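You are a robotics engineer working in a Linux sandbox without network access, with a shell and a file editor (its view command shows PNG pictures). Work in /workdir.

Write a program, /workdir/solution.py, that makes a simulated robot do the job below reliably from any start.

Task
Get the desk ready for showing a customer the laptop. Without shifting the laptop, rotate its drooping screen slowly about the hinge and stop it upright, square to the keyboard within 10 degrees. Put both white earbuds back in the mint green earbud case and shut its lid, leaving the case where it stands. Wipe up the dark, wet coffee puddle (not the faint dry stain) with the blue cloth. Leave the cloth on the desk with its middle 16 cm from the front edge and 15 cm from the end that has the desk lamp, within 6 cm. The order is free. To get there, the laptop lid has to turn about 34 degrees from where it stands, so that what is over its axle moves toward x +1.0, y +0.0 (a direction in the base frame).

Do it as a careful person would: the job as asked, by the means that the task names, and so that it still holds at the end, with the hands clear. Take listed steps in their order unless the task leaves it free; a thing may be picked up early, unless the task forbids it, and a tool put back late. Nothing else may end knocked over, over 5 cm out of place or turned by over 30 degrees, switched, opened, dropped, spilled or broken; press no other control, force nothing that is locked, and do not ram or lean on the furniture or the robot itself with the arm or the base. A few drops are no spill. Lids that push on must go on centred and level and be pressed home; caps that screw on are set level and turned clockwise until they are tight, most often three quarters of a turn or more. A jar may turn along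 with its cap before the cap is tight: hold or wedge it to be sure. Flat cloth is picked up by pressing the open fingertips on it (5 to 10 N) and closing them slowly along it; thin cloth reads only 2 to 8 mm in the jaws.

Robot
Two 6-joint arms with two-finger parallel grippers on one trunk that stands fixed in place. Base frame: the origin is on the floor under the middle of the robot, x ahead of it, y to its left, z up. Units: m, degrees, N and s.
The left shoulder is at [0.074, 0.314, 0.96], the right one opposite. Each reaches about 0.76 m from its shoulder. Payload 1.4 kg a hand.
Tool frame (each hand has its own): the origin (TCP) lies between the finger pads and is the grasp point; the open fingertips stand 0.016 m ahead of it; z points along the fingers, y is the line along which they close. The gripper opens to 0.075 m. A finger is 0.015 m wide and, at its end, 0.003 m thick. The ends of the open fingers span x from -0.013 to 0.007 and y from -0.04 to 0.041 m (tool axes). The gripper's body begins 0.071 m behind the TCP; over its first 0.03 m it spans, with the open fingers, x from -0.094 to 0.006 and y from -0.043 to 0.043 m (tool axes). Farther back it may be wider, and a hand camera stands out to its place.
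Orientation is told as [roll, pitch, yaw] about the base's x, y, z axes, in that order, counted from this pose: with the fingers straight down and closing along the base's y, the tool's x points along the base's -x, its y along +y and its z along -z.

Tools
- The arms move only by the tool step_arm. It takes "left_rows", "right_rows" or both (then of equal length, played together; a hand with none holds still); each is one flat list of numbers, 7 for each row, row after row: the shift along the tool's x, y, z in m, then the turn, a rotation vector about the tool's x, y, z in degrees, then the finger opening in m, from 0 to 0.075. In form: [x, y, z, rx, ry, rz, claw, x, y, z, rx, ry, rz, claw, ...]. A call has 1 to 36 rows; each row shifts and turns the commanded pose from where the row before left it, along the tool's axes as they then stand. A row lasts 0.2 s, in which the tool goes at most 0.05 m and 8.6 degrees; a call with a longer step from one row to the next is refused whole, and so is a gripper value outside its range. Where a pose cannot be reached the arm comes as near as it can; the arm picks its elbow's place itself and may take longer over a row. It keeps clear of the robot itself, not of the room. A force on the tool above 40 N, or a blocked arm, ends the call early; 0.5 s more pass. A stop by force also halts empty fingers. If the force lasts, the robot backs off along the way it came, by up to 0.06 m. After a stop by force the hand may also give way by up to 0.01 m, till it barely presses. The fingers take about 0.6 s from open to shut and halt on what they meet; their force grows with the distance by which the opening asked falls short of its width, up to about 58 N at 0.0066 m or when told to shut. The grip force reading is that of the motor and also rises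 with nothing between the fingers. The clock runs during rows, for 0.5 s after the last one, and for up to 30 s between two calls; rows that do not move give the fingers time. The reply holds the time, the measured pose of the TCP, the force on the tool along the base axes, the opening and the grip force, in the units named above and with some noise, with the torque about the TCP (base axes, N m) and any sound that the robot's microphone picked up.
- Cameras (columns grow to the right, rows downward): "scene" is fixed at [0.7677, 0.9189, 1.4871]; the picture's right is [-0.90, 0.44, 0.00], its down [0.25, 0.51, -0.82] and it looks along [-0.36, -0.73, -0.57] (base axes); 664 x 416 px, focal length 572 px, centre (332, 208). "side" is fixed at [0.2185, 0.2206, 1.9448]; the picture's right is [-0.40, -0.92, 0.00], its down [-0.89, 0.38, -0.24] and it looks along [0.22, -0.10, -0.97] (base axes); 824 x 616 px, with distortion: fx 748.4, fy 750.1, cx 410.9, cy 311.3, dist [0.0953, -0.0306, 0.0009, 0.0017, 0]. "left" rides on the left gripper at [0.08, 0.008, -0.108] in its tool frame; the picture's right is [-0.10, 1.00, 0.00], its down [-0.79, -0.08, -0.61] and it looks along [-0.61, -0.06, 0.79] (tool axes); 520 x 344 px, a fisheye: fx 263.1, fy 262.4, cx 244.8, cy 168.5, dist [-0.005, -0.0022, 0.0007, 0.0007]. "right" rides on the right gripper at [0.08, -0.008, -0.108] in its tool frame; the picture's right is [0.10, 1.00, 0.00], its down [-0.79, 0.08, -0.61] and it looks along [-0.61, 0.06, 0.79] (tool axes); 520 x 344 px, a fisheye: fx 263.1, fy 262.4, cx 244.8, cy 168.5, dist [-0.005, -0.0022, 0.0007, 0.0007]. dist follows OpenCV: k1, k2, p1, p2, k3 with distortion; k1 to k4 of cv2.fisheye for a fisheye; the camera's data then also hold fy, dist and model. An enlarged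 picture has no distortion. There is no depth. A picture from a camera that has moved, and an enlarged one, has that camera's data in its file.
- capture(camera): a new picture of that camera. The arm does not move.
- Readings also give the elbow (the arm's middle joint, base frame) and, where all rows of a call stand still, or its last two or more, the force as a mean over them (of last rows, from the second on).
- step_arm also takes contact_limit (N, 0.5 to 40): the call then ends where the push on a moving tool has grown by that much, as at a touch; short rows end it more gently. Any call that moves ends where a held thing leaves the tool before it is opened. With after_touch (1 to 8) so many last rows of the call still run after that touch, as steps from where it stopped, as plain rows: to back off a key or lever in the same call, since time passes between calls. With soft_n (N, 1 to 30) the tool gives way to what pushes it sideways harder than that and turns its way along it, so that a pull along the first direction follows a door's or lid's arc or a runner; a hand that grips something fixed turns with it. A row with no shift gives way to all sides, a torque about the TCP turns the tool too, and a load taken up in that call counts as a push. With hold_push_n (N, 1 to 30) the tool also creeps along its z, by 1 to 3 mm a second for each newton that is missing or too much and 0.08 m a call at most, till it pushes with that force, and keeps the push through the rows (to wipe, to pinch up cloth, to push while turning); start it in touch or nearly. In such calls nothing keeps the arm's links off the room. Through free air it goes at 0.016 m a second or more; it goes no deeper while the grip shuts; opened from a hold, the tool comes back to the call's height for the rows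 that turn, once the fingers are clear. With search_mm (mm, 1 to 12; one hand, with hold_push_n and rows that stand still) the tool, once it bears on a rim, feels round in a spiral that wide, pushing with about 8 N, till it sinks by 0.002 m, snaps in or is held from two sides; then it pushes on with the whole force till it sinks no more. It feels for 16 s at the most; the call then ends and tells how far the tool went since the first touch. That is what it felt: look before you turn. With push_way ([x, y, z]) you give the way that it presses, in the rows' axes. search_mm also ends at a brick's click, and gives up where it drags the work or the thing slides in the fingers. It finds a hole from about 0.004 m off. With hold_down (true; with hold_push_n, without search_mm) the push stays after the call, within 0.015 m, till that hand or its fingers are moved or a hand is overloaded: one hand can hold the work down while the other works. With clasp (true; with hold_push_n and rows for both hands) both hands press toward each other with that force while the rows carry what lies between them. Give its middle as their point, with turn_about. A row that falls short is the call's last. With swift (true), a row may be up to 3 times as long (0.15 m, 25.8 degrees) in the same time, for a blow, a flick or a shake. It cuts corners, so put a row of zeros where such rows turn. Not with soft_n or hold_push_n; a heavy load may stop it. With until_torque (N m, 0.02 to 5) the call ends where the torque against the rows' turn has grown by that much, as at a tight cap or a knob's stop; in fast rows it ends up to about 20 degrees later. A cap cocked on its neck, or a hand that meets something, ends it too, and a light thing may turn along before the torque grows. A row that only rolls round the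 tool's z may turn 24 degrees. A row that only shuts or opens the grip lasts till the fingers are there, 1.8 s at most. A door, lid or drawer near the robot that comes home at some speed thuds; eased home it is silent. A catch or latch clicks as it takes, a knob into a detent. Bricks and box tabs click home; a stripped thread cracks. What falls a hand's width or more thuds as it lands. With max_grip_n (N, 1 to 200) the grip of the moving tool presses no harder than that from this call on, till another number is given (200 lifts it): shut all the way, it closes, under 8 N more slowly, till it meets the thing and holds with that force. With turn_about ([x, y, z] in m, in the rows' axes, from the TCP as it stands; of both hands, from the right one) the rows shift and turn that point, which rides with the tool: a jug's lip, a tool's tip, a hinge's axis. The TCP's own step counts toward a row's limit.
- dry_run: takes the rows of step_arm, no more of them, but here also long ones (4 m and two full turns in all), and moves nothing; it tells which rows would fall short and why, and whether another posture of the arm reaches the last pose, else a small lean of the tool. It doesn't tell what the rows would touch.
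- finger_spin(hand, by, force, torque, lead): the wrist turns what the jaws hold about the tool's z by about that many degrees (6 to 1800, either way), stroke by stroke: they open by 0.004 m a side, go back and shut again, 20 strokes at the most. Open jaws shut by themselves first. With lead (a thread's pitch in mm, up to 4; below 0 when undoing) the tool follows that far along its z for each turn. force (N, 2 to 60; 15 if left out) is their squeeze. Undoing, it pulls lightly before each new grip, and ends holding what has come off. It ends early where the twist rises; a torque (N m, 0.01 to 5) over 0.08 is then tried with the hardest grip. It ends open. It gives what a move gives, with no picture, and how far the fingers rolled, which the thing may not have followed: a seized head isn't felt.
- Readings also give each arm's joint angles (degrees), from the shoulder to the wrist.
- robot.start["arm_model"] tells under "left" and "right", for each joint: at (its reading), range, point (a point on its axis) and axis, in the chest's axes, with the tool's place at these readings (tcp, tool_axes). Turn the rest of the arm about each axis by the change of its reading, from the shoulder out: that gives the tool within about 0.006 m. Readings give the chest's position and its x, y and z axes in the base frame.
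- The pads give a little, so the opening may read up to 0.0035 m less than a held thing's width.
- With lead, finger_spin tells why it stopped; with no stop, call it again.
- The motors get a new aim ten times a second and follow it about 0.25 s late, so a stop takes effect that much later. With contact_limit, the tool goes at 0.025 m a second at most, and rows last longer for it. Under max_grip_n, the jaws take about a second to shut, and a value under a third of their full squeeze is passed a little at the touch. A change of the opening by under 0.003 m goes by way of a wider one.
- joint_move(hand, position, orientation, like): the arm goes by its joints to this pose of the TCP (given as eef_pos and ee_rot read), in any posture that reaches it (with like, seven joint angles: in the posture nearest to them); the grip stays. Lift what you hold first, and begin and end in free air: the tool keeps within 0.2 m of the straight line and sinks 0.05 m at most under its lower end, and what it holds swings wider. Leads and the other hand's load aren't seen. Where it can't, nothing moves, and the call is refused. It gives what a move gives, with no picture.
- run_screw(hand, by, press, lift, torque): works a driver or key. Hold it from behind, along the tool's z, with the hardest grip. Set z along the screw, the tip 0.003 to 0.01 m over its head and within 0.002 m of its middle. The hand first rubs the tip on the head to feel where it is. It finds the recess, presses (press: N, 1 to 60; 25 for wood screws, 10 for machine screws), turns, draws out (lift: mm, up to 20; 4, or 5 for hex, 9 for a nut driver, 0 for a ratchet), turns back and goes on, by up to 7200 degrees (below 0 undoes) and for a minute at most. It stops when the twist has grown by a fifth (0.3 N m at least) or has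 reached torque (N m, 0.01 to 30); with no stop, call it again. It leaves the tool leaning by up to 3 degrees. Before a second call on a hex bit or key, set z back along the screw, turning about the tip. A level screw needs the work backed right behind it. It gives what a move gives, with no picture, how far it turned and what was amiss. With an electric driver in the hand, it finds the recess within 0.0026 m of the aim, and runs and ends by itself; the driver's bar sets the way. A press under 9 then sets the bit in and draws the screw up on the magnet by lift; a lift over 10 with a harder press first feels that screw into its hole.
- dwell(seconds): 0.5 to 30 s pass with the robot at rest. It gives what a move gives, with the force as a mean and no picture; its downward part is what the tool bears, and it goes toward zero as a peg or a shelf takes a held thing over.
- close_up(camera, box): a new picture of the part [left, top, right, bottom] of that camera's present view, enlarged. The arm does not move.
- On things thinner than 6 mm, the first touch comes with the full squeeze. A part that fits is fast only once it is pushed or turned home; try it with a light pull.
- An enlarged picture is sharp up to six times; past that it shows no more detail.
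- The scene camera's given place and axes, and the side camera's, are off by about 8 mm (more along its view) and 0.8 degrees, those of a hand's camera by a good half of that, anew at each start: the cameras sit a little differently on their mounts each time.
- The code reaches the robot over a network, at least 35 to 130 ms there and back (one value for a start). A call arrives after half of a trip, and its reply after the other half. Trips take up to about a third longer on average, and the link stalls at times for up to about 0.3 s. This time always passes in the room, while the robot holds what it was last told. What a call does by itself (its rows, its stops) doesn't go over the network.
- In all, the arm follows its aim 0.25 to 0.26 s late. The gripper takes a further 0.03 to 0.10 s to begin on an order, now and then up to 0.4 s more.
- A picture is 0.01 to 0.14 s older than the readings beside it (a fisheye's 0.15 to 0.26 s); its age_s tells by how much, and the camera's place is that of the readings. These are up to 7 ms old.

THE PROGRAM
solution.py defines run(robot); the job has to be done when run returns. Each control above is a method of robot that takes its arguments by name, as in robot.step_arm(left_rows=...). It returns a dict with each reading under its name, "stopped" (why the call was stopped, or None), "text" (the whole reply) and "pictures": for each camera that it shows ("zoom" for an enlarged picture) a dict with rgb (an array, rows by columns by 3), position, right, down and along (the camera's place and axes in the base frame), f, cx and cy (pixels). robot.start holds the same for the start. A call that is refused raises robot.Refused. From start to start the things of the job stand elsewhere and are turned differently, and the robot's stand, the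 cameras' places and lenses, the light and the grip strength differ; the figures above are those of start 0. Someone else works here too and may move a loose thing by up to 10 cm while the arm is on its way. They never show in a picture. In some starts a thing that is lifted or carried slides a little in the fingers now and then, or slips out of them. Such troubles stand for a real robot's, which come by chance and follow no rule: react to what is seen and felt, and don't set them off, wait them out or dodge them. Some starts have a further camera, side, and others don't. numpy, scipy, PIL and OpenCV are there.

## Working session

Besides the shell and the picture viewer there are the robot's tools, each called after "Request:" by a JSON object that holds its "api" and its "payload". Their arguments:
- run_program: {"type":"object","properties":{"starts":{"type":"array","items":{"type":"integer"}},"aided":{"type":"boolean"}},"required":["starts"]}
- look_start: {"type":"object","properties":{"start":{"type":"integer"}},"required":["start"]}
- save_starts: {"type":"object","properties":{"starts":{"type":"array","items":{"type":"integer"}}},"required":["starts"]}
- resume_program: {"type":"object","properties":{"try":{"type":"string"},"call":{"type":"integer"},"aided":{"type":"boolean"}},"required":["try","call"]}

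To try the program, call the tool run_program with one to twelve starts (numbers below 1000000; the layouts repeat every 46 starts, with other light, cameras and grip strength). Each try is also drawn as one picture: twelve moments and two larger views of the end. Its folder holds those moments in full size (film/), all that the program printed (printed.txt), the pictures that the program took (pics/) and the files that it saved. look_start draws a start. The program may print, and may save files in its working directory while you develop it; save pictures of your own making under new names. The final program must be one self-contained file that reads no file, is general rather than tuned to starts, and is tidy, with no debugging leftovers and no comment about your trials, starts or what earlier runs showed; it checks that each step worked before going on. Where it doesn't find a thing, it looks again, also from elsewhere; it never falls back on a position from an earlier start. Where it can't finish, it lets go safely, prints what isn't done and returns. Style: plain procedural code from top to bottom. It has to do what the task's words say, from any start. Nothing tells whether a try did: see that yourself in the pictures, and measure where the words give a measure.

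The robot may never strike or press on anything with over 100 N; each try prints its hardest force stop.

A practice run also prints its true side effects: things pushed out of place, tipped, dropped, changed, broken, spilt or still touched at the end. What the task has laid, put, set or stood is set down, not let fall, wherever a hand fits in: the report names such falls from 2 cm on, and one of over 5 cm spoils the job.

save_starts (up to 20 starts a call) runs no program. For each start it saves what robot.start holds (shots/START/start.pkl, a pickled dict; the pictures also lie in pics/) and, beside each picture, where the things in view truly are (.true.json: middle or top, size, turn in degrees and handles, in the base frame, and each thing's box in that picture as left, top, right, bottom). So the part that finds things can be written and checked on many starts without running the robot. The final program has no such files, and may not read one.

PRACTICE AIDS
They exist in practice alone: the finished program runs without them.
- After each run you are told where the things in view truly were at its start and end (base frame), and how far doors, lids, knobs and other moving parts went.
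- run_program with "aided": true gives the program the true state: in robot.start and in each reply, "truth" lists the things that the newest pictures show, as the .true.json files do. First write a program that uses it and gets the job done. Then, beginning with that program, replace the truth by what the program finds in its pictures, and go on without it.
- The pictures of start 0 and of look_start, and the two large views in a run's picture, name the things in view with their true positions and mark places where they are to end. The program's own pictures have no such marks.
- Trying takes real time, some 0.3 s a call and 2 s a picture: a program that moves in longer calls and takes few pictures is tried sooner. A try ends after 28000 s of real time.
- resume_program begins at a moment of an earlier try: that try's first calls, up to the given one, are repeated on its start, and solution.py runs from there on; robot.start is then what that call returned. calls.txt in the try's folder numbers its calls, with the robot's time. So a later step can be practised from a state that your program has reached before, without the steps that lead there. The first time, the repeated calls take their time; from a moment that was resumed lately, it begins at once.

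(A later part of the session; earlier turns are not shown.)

```bash
cd /workdir && ls && ls src dev && wc -l src/*.py
```

```text
__pycache__
dev
pics
runs
shots
solution.py
src
start0
view
dev:
base0.py
build.sh
cam.py
col1.py
devlib.py
e_b.py
e_c.py
e_cloth.py
e_fric.py
e_hard.py
e_lid.py
e_look.py
e_tmp.py
ed.py
fake.py
feas.py
fr1.py
kin0.py
last.sh
lay.py
names.py
o1.py
o2.py
off.py
reg1.py
sheet.py
show.py
summ.py
t1.py
t10.py
t11.py
t12.py
t13.py
t14.py
t15.py
t16.py
t17.py
t18.py
t19.py
t2.py
t20.py
t21.py
t3.py
t4.py
t5.py
t6.py
t7.py
t8.py
t9.py
tile.py
tr.py

src:
10_head.py
20_arm.py
30_move.py
40_sight.py
50_find.py
60_laptop.py
70_buds.py
80_cloth.py
90_run.py
   82 src/10_head.py
  149 src/20_arm.py
  198 src/30_move.py
  137 src/40_sight.py
  436 src/50_find.py
  125 src/60_laptop.py
  295 src/70_buds.py
  190 src/80_cloth.py
   34 src/90_run.py
 1646 total
```

```bash
cd /workdir && cat src/10_head.py src/20_arm.py
```

```text
"""Get the desk ready: laptop screen upright, earbuds in their shut case, puddle wiped, cloth put by."""
import itertools

import cv2
import numpy as np
from scipy import ndimage
from scipy.optimize import least_squares
from scipy.spatial import cKDTree
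from scipy.spatial.transform import Rotation

HANDS = ("left", "right")
UP = np.array([0.0, 0.0, 1.0])
DESK_Z = 0.75
OPEN = 0.075

now = {}             # the newest readings
aim = {}             # each hand's wanted pose
sent = {}            # the pose last sent to each hand's motors
pressing = {}        # the force that each hand was last told to exert
jaws = {}            # the opening asked of each gripper
holding = {}         # for a hand that holds something: the pose in which it took it
lenses = {}          # each camera's data
camera_in_hand = {}  # the given place and axes of each hand's camera, in tool axes
mount = {}           # how far each hand's camera truly sits from that place
world = {}           # the things found so far


class Trouble(Exception):
    """A step could not be finished."""


# ---------------------------------------------------------------- geometry

def turn(axis, degrees):
    """Rotation matrices about one axis (0, 1, 2 for x, y, z) for any array of angles."""
    a = np.radians(np.asarray(degrees, float))
    i, j = (axis + 1) % 3, (axis + 2) % 3
    R = np.zeros(a.shape + (3, 3))
    R[..., axis, axis] = 1
    R[..., i, i] = R[..., j, j] = np.cos(a)
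    R[..., j, i] = np.sin(a)
    R[..., i, j] = -np.sin(a)
    return R


def heading(degrees):
    return turn(2, degrees)[..., 0]


def bearing(v):
    return np.degrees(np.arctan2(v[..., 1], v[..., 0]))


def wrap(degrees, period=360):
    return (degrees + period / 2) % period - period / 2


def apply(R, v):
    return np.einsum("...ij,...j->...i", R, v)


def unit(v):
    return v / np.linalg.norm(v, axis=-1, keepdims=True)


def at_height(p, z):
    return np.array([p[0], p[1], z])


def apart(a, b):
    return float(np.hypot(a[0] - b[0], a[1] - b[1]))


def grid(*ranges):
    """Every combination of the given values, as one flat array for each range."""
    return [g.ravel().astype(float) for g in np.meshgrid(*ranges, indexing="ij")]


def attitude(azimuth, tilt, lean=0.0):
    """Tool axes: fingers down, tilted toward the azimuth (the camera stays behind), leant to its left."""
    return turn(2, azimuth) @ turn(1, -np.asarray(tilt)) @ turn(0, lean) @ np.diag([-1.0, 1.0, -1.0])


# ---------------------------------------------------------------- the arms' kinematics and room to move

SHOULDER = {"left": np.array([0.06, 0.3, 0.96]), "right": np.array([0.06, -0.3, 0.96])}
SHOULDER_OUT, UPPER_ARM, FOREARM, FOREARM_KINK, WRIST = 0.02, 0.264, 0.2522, 13.76, 0.074
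WRIST_TO_TCP = np.array([0.044, 0.0, 0.1663])
JOINT_LOW = np.array([-140, -80, 0, -86, -72, -115])
JOINT_HIGH = np.array([140, 112, 158, 86, 72, 115])
JOINT_STIFFNESS = np.array([80, 80, 80, 10, 10, 10])
JOINT_FRICTION = np.array([0.25, 0.95, 0.55, 0.43, 0.31, 0.3])
BASE_PLATE = (np.array([0.05, 0.0, 0.84]), np.eye(3), np.array([0.12, 0.42, 0.03]))
TIP = np.array([0.0005, 0.0, 0.016])
FINGER_OUTLINE = np.array([(x, y, z) for z, xs, ys in ((0.017, (-0.006, 0.007), (-0.001, 0.004)),
                                                       (-0.008, (-0.035, 0.008), (-0.001, 0.009)),
                                                       (-0.05, (-0.08, 0.009), (-0.001, 0.03))) for x in xs for y in ys])


def solve_joints(hand, p, R, straightest=1.0):
    """Joint angles for poses, and the degrees left to the nearest limit (below 0: out of reach)."""
    w = p - apply(R, WRIST_TO_TCP) - SHOULDER[hand]
    swing = bearing(w)
    x, z = (apply(turn(2, -swing), np.broadcast_to(R[..., i], w.shape)) for i in (0, 2))
    pitch = np.arctan2(-z[..., 2], z[..., 0])
    level = -turn(1, np.degrees(pitch))[..., 2]
    roll = np.arctan2((x * np.cross(z, level)).sum(-1), (x * level).sum(-1))
    out = np.hypot(w[..., 0], w[..., 1]) - SHOULDER_OUT - WRIST * np.cos(pitch)
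    rise = w[..., 2] + WRIST * np.sin(pitch)
    cosine = (out ** 2 + rise ** 2 - UPPER_ARM ** 2 - FOREARM ** 2) / (2 * UPPER_ARM * FOREARM)
    bend = np.arccos(np.clip(cosine, -1, straightest))
    lift = np.arctan2(out, rise) - np.arctan2(FOREARM * np.sin(bend), UPPER_ARM + FOREARM * np.cos(bend))
    nod = pitch - lift - bend + np.radians(90 - FOREARM_KINK)
    q = np.stack([np.radians(swing), lift, bend, nod, np.arcsin(np.clip(z[..., 1], -1, 1)), roll], -1)
    q = np.degrees(q)
    slack = np.minimum(q - JOINT_LOW, JOINT_HIGH - q).min(-1)
    return q, np.minimum(slack, (0.95 - cosine) * 100)


def arm_shape(hand, q):
    """The TCP, the tool's axes and points along the forearm and wrist for joint angles."""
    plane = turn(2, q[..., 0])
    upper = plane @ turn(1, q[..., 1])
    fore = upper @ turn(1, q[..., 2])
    link = fore @ turn(1, q[..., 3] + FOREARM_KINK - 90)
    elbow = SHOULDER[hand] + SHOULDER_OUT * plane[..., 0] + UPPER_ARM * upper[..., 2]
    wrist = elbow + FOREARM * fore[..., 2]
    centre = wrist + WRIST * link[..., 0]
    R = link @ turn(2, q[..., 4]) @ turn(0, q[..., 5]) @ turn(1, 90)
    links = [elbow + (wrist - elbow) * s for s in (0, 0.33, 0.67, 1)] + [centre, centre + 0.045 * link[..., 2]]
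    return centre + apply(R, WRIST_TO_TCP), R, np.stack(links, -2)


def hand_balls(opening):
    """Balls (x, y, z, radius in tool axes) that fill the fingers, and those of the body and camera."""
    blade = [(0.003, 0.013), (-0.004, 0.012), (0.002, 0.001), (-0.013, 0.002), (0.001, -0.012), (-0.023, -0.009),
             (0.0, -0.027), (-0.02, -0.027), (-0.037, -0.023), (-0.058, -0.038)]
    fingers = [(x, side * (opening / 2 + r), z, r) for x, z in blade for side in (-1, 1)
               for r in [0.002 + 0.12 * (0.013 - z)]]
    body = [(x, side * y, z, r) for x in (-0.008, -0.032, -0.056, -0.081) for side in (-1, 1)
            for y, z, r in ((opening / 2 + 0.014, -0.056, 0.016), (0.028, -0.074, 0.017))]
    body += [(-0.044, 0, -0.105, 0.034), (-0.044, 0, -0.14, 0.034), (-0.085, 0, -0.1, 0.018),
             (0.092, 0, -0.118, 0.021)] + [(x, 0, -0.12, 0.012) for x in (0.005, 0.025, 0.045, 0.065)]
    return np.array(fingers), np.array(body)


def tip_depth(R, opening):
    """How far the lowest corner of the fingertips lies under the TCP."""
    corners = np.array([TIP + [x, y * (opening / 2 + 0.002), 0] for x in (-0.005, 0.005) for y in (-1, 1)])
    return -(R[..., 2, :] @ corners.T).min(-1)


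def gap_to_boxes(points, radii, boxes):
    """The smallest gap between balls (second last axis) and boxes given as (middle, axes, half sizes)."""
    gap = np.full(points.shape[:-2], 1.0)
    for middle, axes, half in boxes:
        d = np.abs((points - middle) @ axes) - half
        outside = np.linalg.norm(np.maximum(d, 0), axis=-1) + np.minimum(d.max(-1), 0)
        gap = np.minimum(gap, (outside - radii).min(-1))
    return gap


def placed(balls, p, R):
    return p[..., None, :] + balls[:, :3] @ np.swapaxes(R, -1, -2)


def other_arm(hand):
    """Boxes round the other arm, as it stands."""
    other = HANDS[hand == "left"]
    (p, R), links = aim[other], arm_shape(other, solve_joints(other, *aim[other])[0])[2]
    return [(c, np.eye(3), np.full(3, 0.05)) for c in links[1:5]] + [(p - 0.06 * R[:, 2], R, np.array([0.11, 0.07, 0.08]))]


def clearance(hand, p, R, opening, touch=(), further=()):
    """The gap between the arm and everything known; the fingers alone may meet the things named in touch."""
    things = obstacles()
    links = arm_shape(hand, solve_joints(hand, p, R)[0])[2]
    p = np.broadcast_to(p, links.shape[:-2] + (3,))
    fingers, body = hand_balls(opening)
    robot_parts = [BASE_PLATE, (SHOULDER[hand] - 0.01 * UP, np.eye(3), np.full(3, 0.045)), *further]
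    everything = robot_parts + [box for boxes in things.values() for box in boxes]
    untouchable = robot_parts + [box for name, boxes in things.items() if name not in touch for box in boxes]
    return np.minimum.reduce([gap_to_boxes(placed(fingers, p, R), fingers[:, 3], untouchable),
                              gap_to_boxes(placed(body, p, R), body[:, 3] + 0.004, everything),
                              gap_to_boxes(links, 0.045, everything)])


def best_pose(hand, points, axes, cost, opening, touch=(), room=0.015):
    """The cost and index of the best candidate. Each has its axes and, down the first axis, the points to pass."""
    slack = solve_joints(hand, points, axes)[1].min(0)
    fit = np.flatnonzero((slack > 0.5) & np.isfinite(cost))
    if not len(fit):
        return np.inf, 0
    gap = np.minimum(*(clearance(hand, p[fit], axes[fit], opening, touch) for p in (points[0], points[-1])))
    cost = cost[fit] + (np.maximum(6 - slack[fit], 0) / 3) ** 2 + (4 * np.maximum(1 - gap / room, 0)) ** 2
    cost[gap < 0.2 * room] = np.inf
    return cost.min(), fit[cost.argmin()]


# ---------------------------------------------------------------- the shapes of the things

LAPTOP_WIDTH, HINGE_Z = 0.275, 0.767
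DISPLAY = np.array([(-0.003, -0.133, 0.0), (-0.003, 0.133, 0.0), (-0.179, 0.133, 0.0), (-0.179, -0.133, 0.0)])
TUB_HALF, TUB_RIM_Z, TUB_TO_HINGE, LID_OPEN = 0.025, 0.763, 0.026, 110.0
BUD_Z, BUD_STEM, BUD_OPENING = DESK_Z + 0.0056, 0.022, 0.034
BUD_HEAD = np.array([0.0069, 0.006, 0.0059])


def lid_axes(yaw, angle):
    """A lid's axes: x from its free edge to the hinge, y along the hinge, z out of its back."""
    return turn(2, yaw) @ turn(1, angle)


def obstacles():
    """Boxes round the things found so far, by name."""
    things = {"desk": [(np.array([0.0, 0.0, DESK_Z - 0.5]), np.eye(3), np.array([3, 3, 0.5]))]}
    if "laptop" in world:
        hinge, yaw, angle = (world["laptop"][k] for k in ("at", "yaw", "angle"))
        axes, half = lid_axes(yaw, angle), LAPTOP_WIDTH / 2 + 0.008
        things["laptop"] = [(hinge - heading(yaw) * 0.09 - 0.008 * UP, turn(2, yaw), np.array([0.105, half, 0.009]))]
        things["screen"] = [(hinge - axes[:, 0] * 0.095, axes, np.array([0.1, half, 0.012]))]
    if "case" in world:
        middle, yaw, angle = (world["case"][k] for k in ("at", "yaw", "angle"))
        axes, hinge = lid_axes(yaw, angle), middle + heading(yaw) * TUB_TO_HINGE
        things["tub"] = [(middle - 0.007 * UP, turn(2, yaw), np.array([TUB_HALF, TUB_HALF, 0.007]))]
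        things["ring"] = [(middle - heading(yaw) * 0.04 - 0.009 * UP, turn(2, yaw), np.array([0.016, 0.012, 0.004]))]
        things["lid"] = [(hinge + axes @ [-0.026, 0, 0.006], axes, np.array([0.026, TUB_HALF, 0.006]))]
    for i, bud in enumerate(world.get("buds", [])):
        things[i] = [(bud["at"] + heading(bud["yaw"]) * 0.008, turn(2, bud["yaw"]), np.array([0.014, 0.006, 0.006]))]
    return things
```

```bash
cd /workdir && cat src/30_move.py src/40_sight.py
```

```text
# ---------------------------------------------------------------- moving

def measured(hand):
    R = Rotation.from_euler("xyz", now[hand + "_ee_rot"], degrees=True).as_matrix()
    return np.array(now[hand + "_eef_pos"]), R @ attitude(0, 0)


def send(robot, hand, joints, opening=None, **options):
    """Play a row for each set of joint angles, or several where one would be too long."""
    if opening is not None:
        jaws[hand] = opening
    before, steps = solve_joints(hand, *sent[hand])[0], []
    for q in joints:
        p, R, _ = arm_shape(hand, np.array([before, q]))
        size = max(np.linalg.norm(p[1] - p[0]) / 0.044, Rotation.from_matrix(R[0].T @ R[1]).magnitude() / np.radians(7.8))
        steps += list(np.linspace(before, q, int(size) + 2)[1:])
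        before = q
    points, axes, _ = arm_shape(hand, np.array(steps))
    for first in range(0, len(points), 36):
        rows = []
        for p, R in zip(points[first:first + 36], axes[first:first + 36]):
            p0, R0 = sent[hand]
            rows += [*(R0.T @ (p - p0)), *Rotation.from_matrix(R0.T @ R).as_rotvec(degrees=True), jaws[hand]]
            sent[hand] = (p, R)
        now.update(robot.step_arm(**{hand + "_rows": [float(v) for v in rows]}, **options))
        if now["stopped"]:
            aim[hand] = sent[hand] = measured(hand)
            pressing[hand] = np.zeros(3)
            raise Trouble("the %s arm stopped early (%s)" % (hand, now["stopped"]))


def give_under(hand, q, force):
    """The degrees by which the soft joints give while the tool pushes with a force."""
    moved = arm_shape(hand, q + 0.01 * np.eye(6))[0] - arm_shape(hand, q)[0]
    return np.degrees(moved / np.radians(0.01) @ force / JOINT_STIFFNESS)


def follow(robot, hand, points, axes, force=np.zeros(3), **options):
    """Lead the tool through poses, with the command ahead by the joints' friction and by the force to exert."""
    before = solve_joints(hand, *measured(hand))[0]
    lead = solve_joints(hand, *sent[hand])[0] - before
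    joints = []
    for p, R, push in zip(points, axes, np.broadcast_to(force, np.shape(points))):
        q = solve_joints(hand, p, R)[0]
        lead = np.clip(lead + 3 * (q - before), -JOINT_FRICTION, JOINT_FRICTION)
        joints.append(q + lead + give_under(hand, q, push))
        before = q
    aim[hand], pressing[hand] = (points[-1], axes[-1]), push
    send(robot, hand, joints, **options)


def slide(robot, hand, p, R=None, step=0.012, rest=0, force=np.zeros(3), **options):
    """Move along a straight line while the force changes gradually, then stand still for some rows."""
    (p0, R0), force0 = aim[hand], pressing.get(hand, np.zeros(3))
    twist = np.zeros(3) if R is None else Rotation.from_matrix(R @ R0.T).as_rotvec()
    way = np.linalg.norm(p - p0) + 0.002 * np.linalg.norm(force - force0)
    count = int(np.ceil(max(way / step, np.degrees(np.linalg.norm(twist)) / 5, 1)))
    share = np.minimum(np.arange(1, count + rest + 1) / count, 1)[:, None]
    follow(robot, hand, p0 + share * (p - p0), Rotation.from_rotvec(share * twist).as_matrix() @ R0,
           force0 + share * (force - force0), **options)


def shift(robot, hand, by, **options):
    slide(robot, hand, aim[hand][0] + by, **options)


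def touch_down(robot, hand, p, R, newtons):
    """Land gently, going deeper till something bears the push. Returns p at the height of that touch."""
    for _ in range(4):
        slide(robot, hand, p, R, step=0.003, rest=1, force=-newtons * UP)
        sunk, p = p[2] - measured(hand)[0][2], at_height(p, measured(hand)[0][2])
        if sunk < 0.0005 * newtons:
            break
    return p


def set_jaws(robot, hand, opening, rows=3, **options):
    """Open or shut the fingers with the arm at rest, and return the opening that they reach."""
    send(robot, hand, [solve_joints(hand, *sent[hand])[0]] * rows, opening, **options)
    return now[hand + "_gripper_width"]


def settle(robot, hand, within=0.0012):
    """Work against friction until the reading shows the TCP at its aim."""
    p, R = aim[hand]
    wanted = solve_joints(hand, p, R)[0]
    for _ in range(5):
        if np.linalg.norm(measured(hand)[0] - p) < within:
            return
        q = solve_joints(hand, *measured(hand))[0]
        miss, lead = wanted - q, solve_joints(hand, *sent[hand])[0] - q
        lead = np.where(lead * np.sign(miss) > 0.7 * JOINT_FRICTION, lead,
                        np.clip(lead + 6 * miss, -0.7 * JOINT_FRICTION, 0.7 * JOINT_FRICTION))
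        send(robot, hand, [wanted + np.clip(lead, -2 * JOINT_FRICTION, 2 * JOINT_FRICTION)] * 2)


def nearest_joints(hand, p, R):
    return np.clip(solve_joints(hand, p, R, 0.96)[0], JOINT_LOW, JOINT_HIGH)


def trace(hand, waypoints, count=30):
    """Poses along straight lines in joint space."""
    q = np.vstack([np.linspace(a, b, count) for a, b in zip(waypoints, waypoints[1:])])
    p, R, _ = arm_shape(hand, q)
    twist = np.linalg.norm(Rotation.from_matrix(R[1:] @ R[:-1].transpose(0, 2, 1)).as_rotvec(), axis=1)
    way = np.maximum(np.linalg.norm(np.diff(p, axis=0), axis=1), 0.25 * twist)
    return q, p, R, np.concatenate([[0], np.cumsum(way + 1e-9)])


def plan_way(hand, p, R, opening, room, rise):
    """The lowest, most direct joint path to a pose that keeps clear of everything known."""
    p0, R0 = aim[hand]
    q0, q1 = solve_joints(hand, p0, R0)[0], nearest_joints(hand, p, R)
    if np.linalg.norm(arm_shape(hand, q1)[0] - p) > 0.005:
        raise Trouble("the %s arm does not reach far enough" % hand)
    heights = [h for h in (0, 0.02, 0.045, 0.08, 0.13, 0.2) if h >= rise]
    detours = [np.zeros(3)] + [r * heading(a) for r in (0.06, 0.12, 0.2) for a in range(0, 360, 60)]
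    options = sorted(itertools.product(heights, heights, detours),
                     key=lambda o: o[0] + o[1] + 0.5 * max(o[0], o[1]) + 0.6 * np.linalg.norm(o[2]))
    best, best_lack = None, np.inf
    for up0, up1, detour in options:
        a, b = nearest_joints(hand, p0 + up0 * UP, R0), nearest_joints(hand, p + up1 * UP, R)
        middle, middle_axes, _ = arm_shape(hand, (a + b) / 2)
        waypoints = [q0, a, nearest_joints(hand, middle + detour, middle_axes), b, q1]
        _, points, axes, way = trace(hand, waypoints, 14)
        gap = clearance(hand, points, axes, opening, further=other_arm(hand))
        needed = np.minimum(room, np.minimum(gap[0] + 0.15 * way, gap[-1] + 0.15 * (way[-1] - way)) - 0.002)
        lack = (needed - gap).max()
        if lack < best_lack:
            best, best_lack = waypoints, lack
        if lack <= 0:
            break
    if best_lack > 0.6 * room:
        raise Trouble("no clear way for the %s arm" % hand)
    return best


def travel(robot, hand, p, R, opening=None, step=0.032, room=0.03, rise=0.0):
    """Go to a pose through free air, easing in and out."""
    widest = max(jaws[hand], opening or 0, now[hand + "_gripper_width"])
    q, _, _, way = trace(hand, plan_way(hand, p, R, widest, room, rise))
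    count = int(np.ceil(way[-1] / step * 1.25)) + 1
    pace = np.minimum(np.minimum(np.arange(1, count + 1), np.arange(count, 0, -1)), 1 + count / 8)
    marks = np.cumsum(pace) / pace.sum() * way[-1]
    points, axes, _ = arm_shape(hand, np.stack([np.interp(marks, way, joint) for joint in q.T], -1))
    follow(robot, hand, points, axes, opening=opening)


def posture(hand, swing, reach, z, tilt):
    """A pose in the arm's own upright plane."""
    return at_height(SHOULDER[hand] + reach * heading(swing), z), attitude(swing, tilt)


def park(robot, hand):
    """Put an arm aside, where it neither hides the work nor is in the other's way."""
    p, R = posture(hand, world["desk"]["yaw"] + (80 if hand == "left" else -80), 0.28, 0.96, 10)
    if hand not in holding and np.linalg.norm(aim[hand][0] - p) > 0.01:
        travel(robot, hand, p, R, OPEN, room=0.05)


def make_room(robot, hand):
    park(robot, HANDS[hand == "left"])


def overlook(robot, hand, point, height, blind_side=np.zeros(3)):
    """Hold a hand at some height with its fingers pointing at a place, and its camera off that place's blind side
    if possible. Returns whether it could."""
    make_room(robot, hand)
    swing, tilt = grid(np.arange(-90, 91, 15), np.arange(-20, 51, 5))
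    R = attitude(bearing(point - SHOULDER[hand]) + swing, tilt)
    p = point + R[:, :, 2] * height / R[:, 2:, 2]
    behind = unit(p + apply(R, camera_in_hand[hand][0]) - point) @ blind_side
    cost = (swing / 60) ** 2 + (tilt / 20) ** 2 + (np.maximum(behind - 0.1, 0) / 0.08) ** 2
    cost, k = best_pose(hand, p[None], R, cost, OPEN, room=0.04)
    if np.isfinite(cost):
        travel(robot, hand, p[k], R[k], OPEN, room=0.045)
    return np.isfinite(cost)


def set_down(robot, hand, p, R):
    """Lower what a hand holds to a pose at the desk, and let it go."""
    travel(robot, hand, p + max(aim[hand][0][2] - p[2], 0.03) * UP, R, room=0.02)
    slide(robot, hand, p + 0.003 * UP, R, step=0.008)
    set_jaws(robot, hand, now[hand + "_gripper_width"] + 0.02)
    del holding[hand]
    shift(robot, hand, 0.06 * UP)


def let_go(robot):
    """Put back whatever the hands still hold, and lift them clear of the desk."""
    for hand in HANDS:
        if hand in holding and now[hand + "_gripper_width"] > 0.0015:
            set_down(robot, hand, *holding[hand])
        holding.pop(hand, None)
        p, R = aim[hand]
        if p[2] < DESK_Z + 0.09:
            slide(robot, hand, at_height(p, DESK_Z + 0.09), R, step=0.008)


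# ---------------------------------------------------------------- pictures

def project(view, points):
    """Pixel positions of points; far outside the picture for those that the camera cannot see."""
    x, y, z = np.moveaxis((points - view["position"]) @ view["axes"], -1, 0)
    k = view.get("dist", np.zeros(5))
    if view.get("model") == "fisheye":
        r = np.hypot(x, y) + 1e-9
        angle = np.arctan2(r, z)
        scale = angle * np.polyval([k[3], k[2], k[1], k[0], 1], angle ** 2) / r
        a, b, visible = x * scale, y * scale, angle < 1.0
    else:
        a, b = x / np.maximum(z, 1e-3), y / np.maximum(z, 1e-3)
        r2 = a * a + b * b
        scale, visible = np.polyval([k[4], k[1], k[0], 1], r2), (z > 1e-3) & (r2 < 1.2)
        a, b = (a * scale + 2 * k[2] * a * b + k[3] * (r2 + 2 * a * a),
                b * scale + 2 * k[3] * a * b + k[2] * (r2 + 2 * b * b))
    pixels = np.stack([view["f"] * a + view["cx"], view.get("fy", view["f"]) * b + view["cy"]], -1)
    return np.where(visible[..., None], pixels, -9999.0)


def rays(view, pixels):
    """Unit directions in which pixels look."""
    K = np.array([[view["f"], 0, view["cx"]], [0, view.get("fy", view["f"]), view["cy"]], [0, 0, 1.0]])
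    undistort = cv2.fisheye.undistortPoints if view.get("model") == "fisheye" else cv2.undistortPoints
    flat = undistort(np.array(pixels, float).reshape(-1, 1, 2), K, np.array(view.get("dist", np.zeros(5)), float))
    d = np.column_stack([flat[:, 0], np.ones(len(flat))]) @ view["axes"].T
    return d / np.linalg.norm(d, axis=1, keepdims=True)


def on_level(eye, point, z):
    """Where the line of sight from the eye through a point meets a height."""
    return eye + (point - eye) * (z - eye[2]) / (point[..., 2:] - eye[2])


def box_corners(middle, axes, half):
    return middle + (np.array(list(itertools.product((-1, 1), repeat=3))) * half) @ axes.T


def cover(mask, view, points):
    """Mark the outline of a convex body in a mask."""
    pixels = project(view, points)
    pixels = pixels[pixels[:, 0] > -9999]
    if len(pixels) > 2:
        cv2.fillConvexPoly(mask, cv2.convexHull(np.round(pixels).astype(np.int32)), 1)


def own_parts(view):
    """The pixels in which the robot sees itself."""
    mask = np.zeros(view["rgb"].shape[:2], np.uint8)
    ring = heading(np.arange(0, 360, 30)) @ view["axes"].T
    for y in np.linspace(-0.35, 0.35, 6):
        cover(mask, view, box_corners(BASE_PLATE[0] + [0, y, 0], np.eye(3), np.array([0.13, 0.08, 0.04])))
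    for hand in HANDS:
        p, R = measured(hand)
        fingers, body = hand_balls(now[hand + "_gripper_width"])
        if hand == view["camera"]:
            for side in (-1, 1):
                shape = FINGER_OUTLINE + [0, now[hand + "_gripper_width"] / 2, 0]
                for part in (shape[:8], shape[4:]):
                    cover(mask, view, p + (part * [1, side, 1]) @ R.T)
            if hand in holding:
                cover(mask, view, box_corners(p + R @ [0, 0, 0.011], R, np.array([0.024, 0.008, 0.008])))
            mask[max(int(project(view, p + R @ [0.007, 0, -0.05])[1]), 0):] = 1
            continue
        links = np.vstack([SHOULDER[hand] - 0.05 * UP, arm_shape(hand, solve_joints(hand, p, R)[0])[2]])
        for a, b in zip(links, links[1:]):
            cover(mask, view, np.vstack([a + 0.06 * ring, b + 0.06 * ring]))
        for ball in np.vstack([fingers, body]):
            cover(mask, view, p + R @ ball[:3] + (ball[3] + 0.015) * ring)
    return mask


def lens_axes(picture):
    return np.column_stack([picture[k] for k in ("right", "down", "along")])


def read_picture(camera, picture):
    """A view: the camera's data, and for each pixel its brightness and colour against the grey desk."""
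    view = dict(picture, camera=camera, axes=lens_axes(picture))
    view["position"] = np.array(picture["position"], float)
    if camera in HANDS:
        view["hand"] = (*measured(camera), now[camera + "_gripper_width"])
        view["position"] += view["hand"][1] @ mount.get(camera, np.zeros(3))
    view["clear"] = 1 - own_parts(view)
    rgb = picture["rgb"].astype(np.float32) + 3
    level = rgb.mean(-1)
    grey = (np.ptp(rgb, axis=-1) < 0.16 * level) & (level > 45) & (level < 190) & (view["clear"] > 0)
    rgb /= np.median(rgb[grey], 0) if grey.any() else 100
    level = rgb.mean(-1)
    red, blue = ((rgb[..., i] - rgb[..., 1]) / (level + 0.04) for i in (0, 2))
    view["layers"] = np.dstack([level, red, blue, view["clear"]]).astype(np.float32)
    return view


def capture(robot, camera):
    lenses[camera] = robot.capture(camera=camera)["pictures"][camera]
    return read_picture(camera, lenses[camera])


def close_up(robot, camera, at, half):
    """An enlarged view of the surroundings of a point, or None where the camera does not look that way."""
    lens = dict(lenses[camera], axes=lens_axes(lenses[camera]))
    if camera in HANDS:
        p, R = measured(camera)
        lens.update(position=p + R @ camera_in_hand[camera][0], axes=R @ camera_in_hand[camera][1])
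    size = np.array(lens["rgb"].shape[1::-1])
    middle = project(lens, at)
    if not np.all((middle > 0) & (middle < size)):
        return None
    shape = np.ones(2) if camera in HANDS else size / size[1]
    reach = shape * min(half * lens["f"] / np.linalg.norm(at - lens["position"]), size[1] / 2 - 1)
    middle = np.clip(middle, reach, size - reach)
    reply = robot.close_up(camera=camera, box=[int(v) for v in (*(middle - reach), *(middle + reach))])
    return read_picture(camera, reply["pictures"]["zoom"])


def sample(view, points):
    """Brightness, redness, blueness and whether the sight is clear, at points in space."""
    pixels = project(view, points).astype(np.float32)
    flat = pixels.reshape(-1, pixels.shape[-2], 2)
    values = cv2.remap(view["layers"], flat[..., 0], flat[..., 1], cv2.INTER_LINEAR).reshape(pixels.shape[:-1] + (4,))
    return values[..., 0], values[..., 1], values[..., 2], values[..., 3] > 0.99


def level_points(origin, yaw, xs, ys, z=DESK_Z):
    """A level grid of points, with rows along the yaw and columns to its left."""
    return at_height(origin, z) + xs[:, None, None] * heading(yaw) + ys[None, :, None] * heading(yaw + 90)


def blobs(mask, least):
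    """The connected parts of a mask that have some least number of pixels, largest first."""
    count, labels, stats, _ = cv2.connectedComponentsWithStats(mask.astype(np.uint8))
    areas = stats[:, cv2.CC_STAT_AREA]
    return [labels == i for i in sorted(range(1, count), key=lambda i: -areas[i]) if areas[i] >= least]
```

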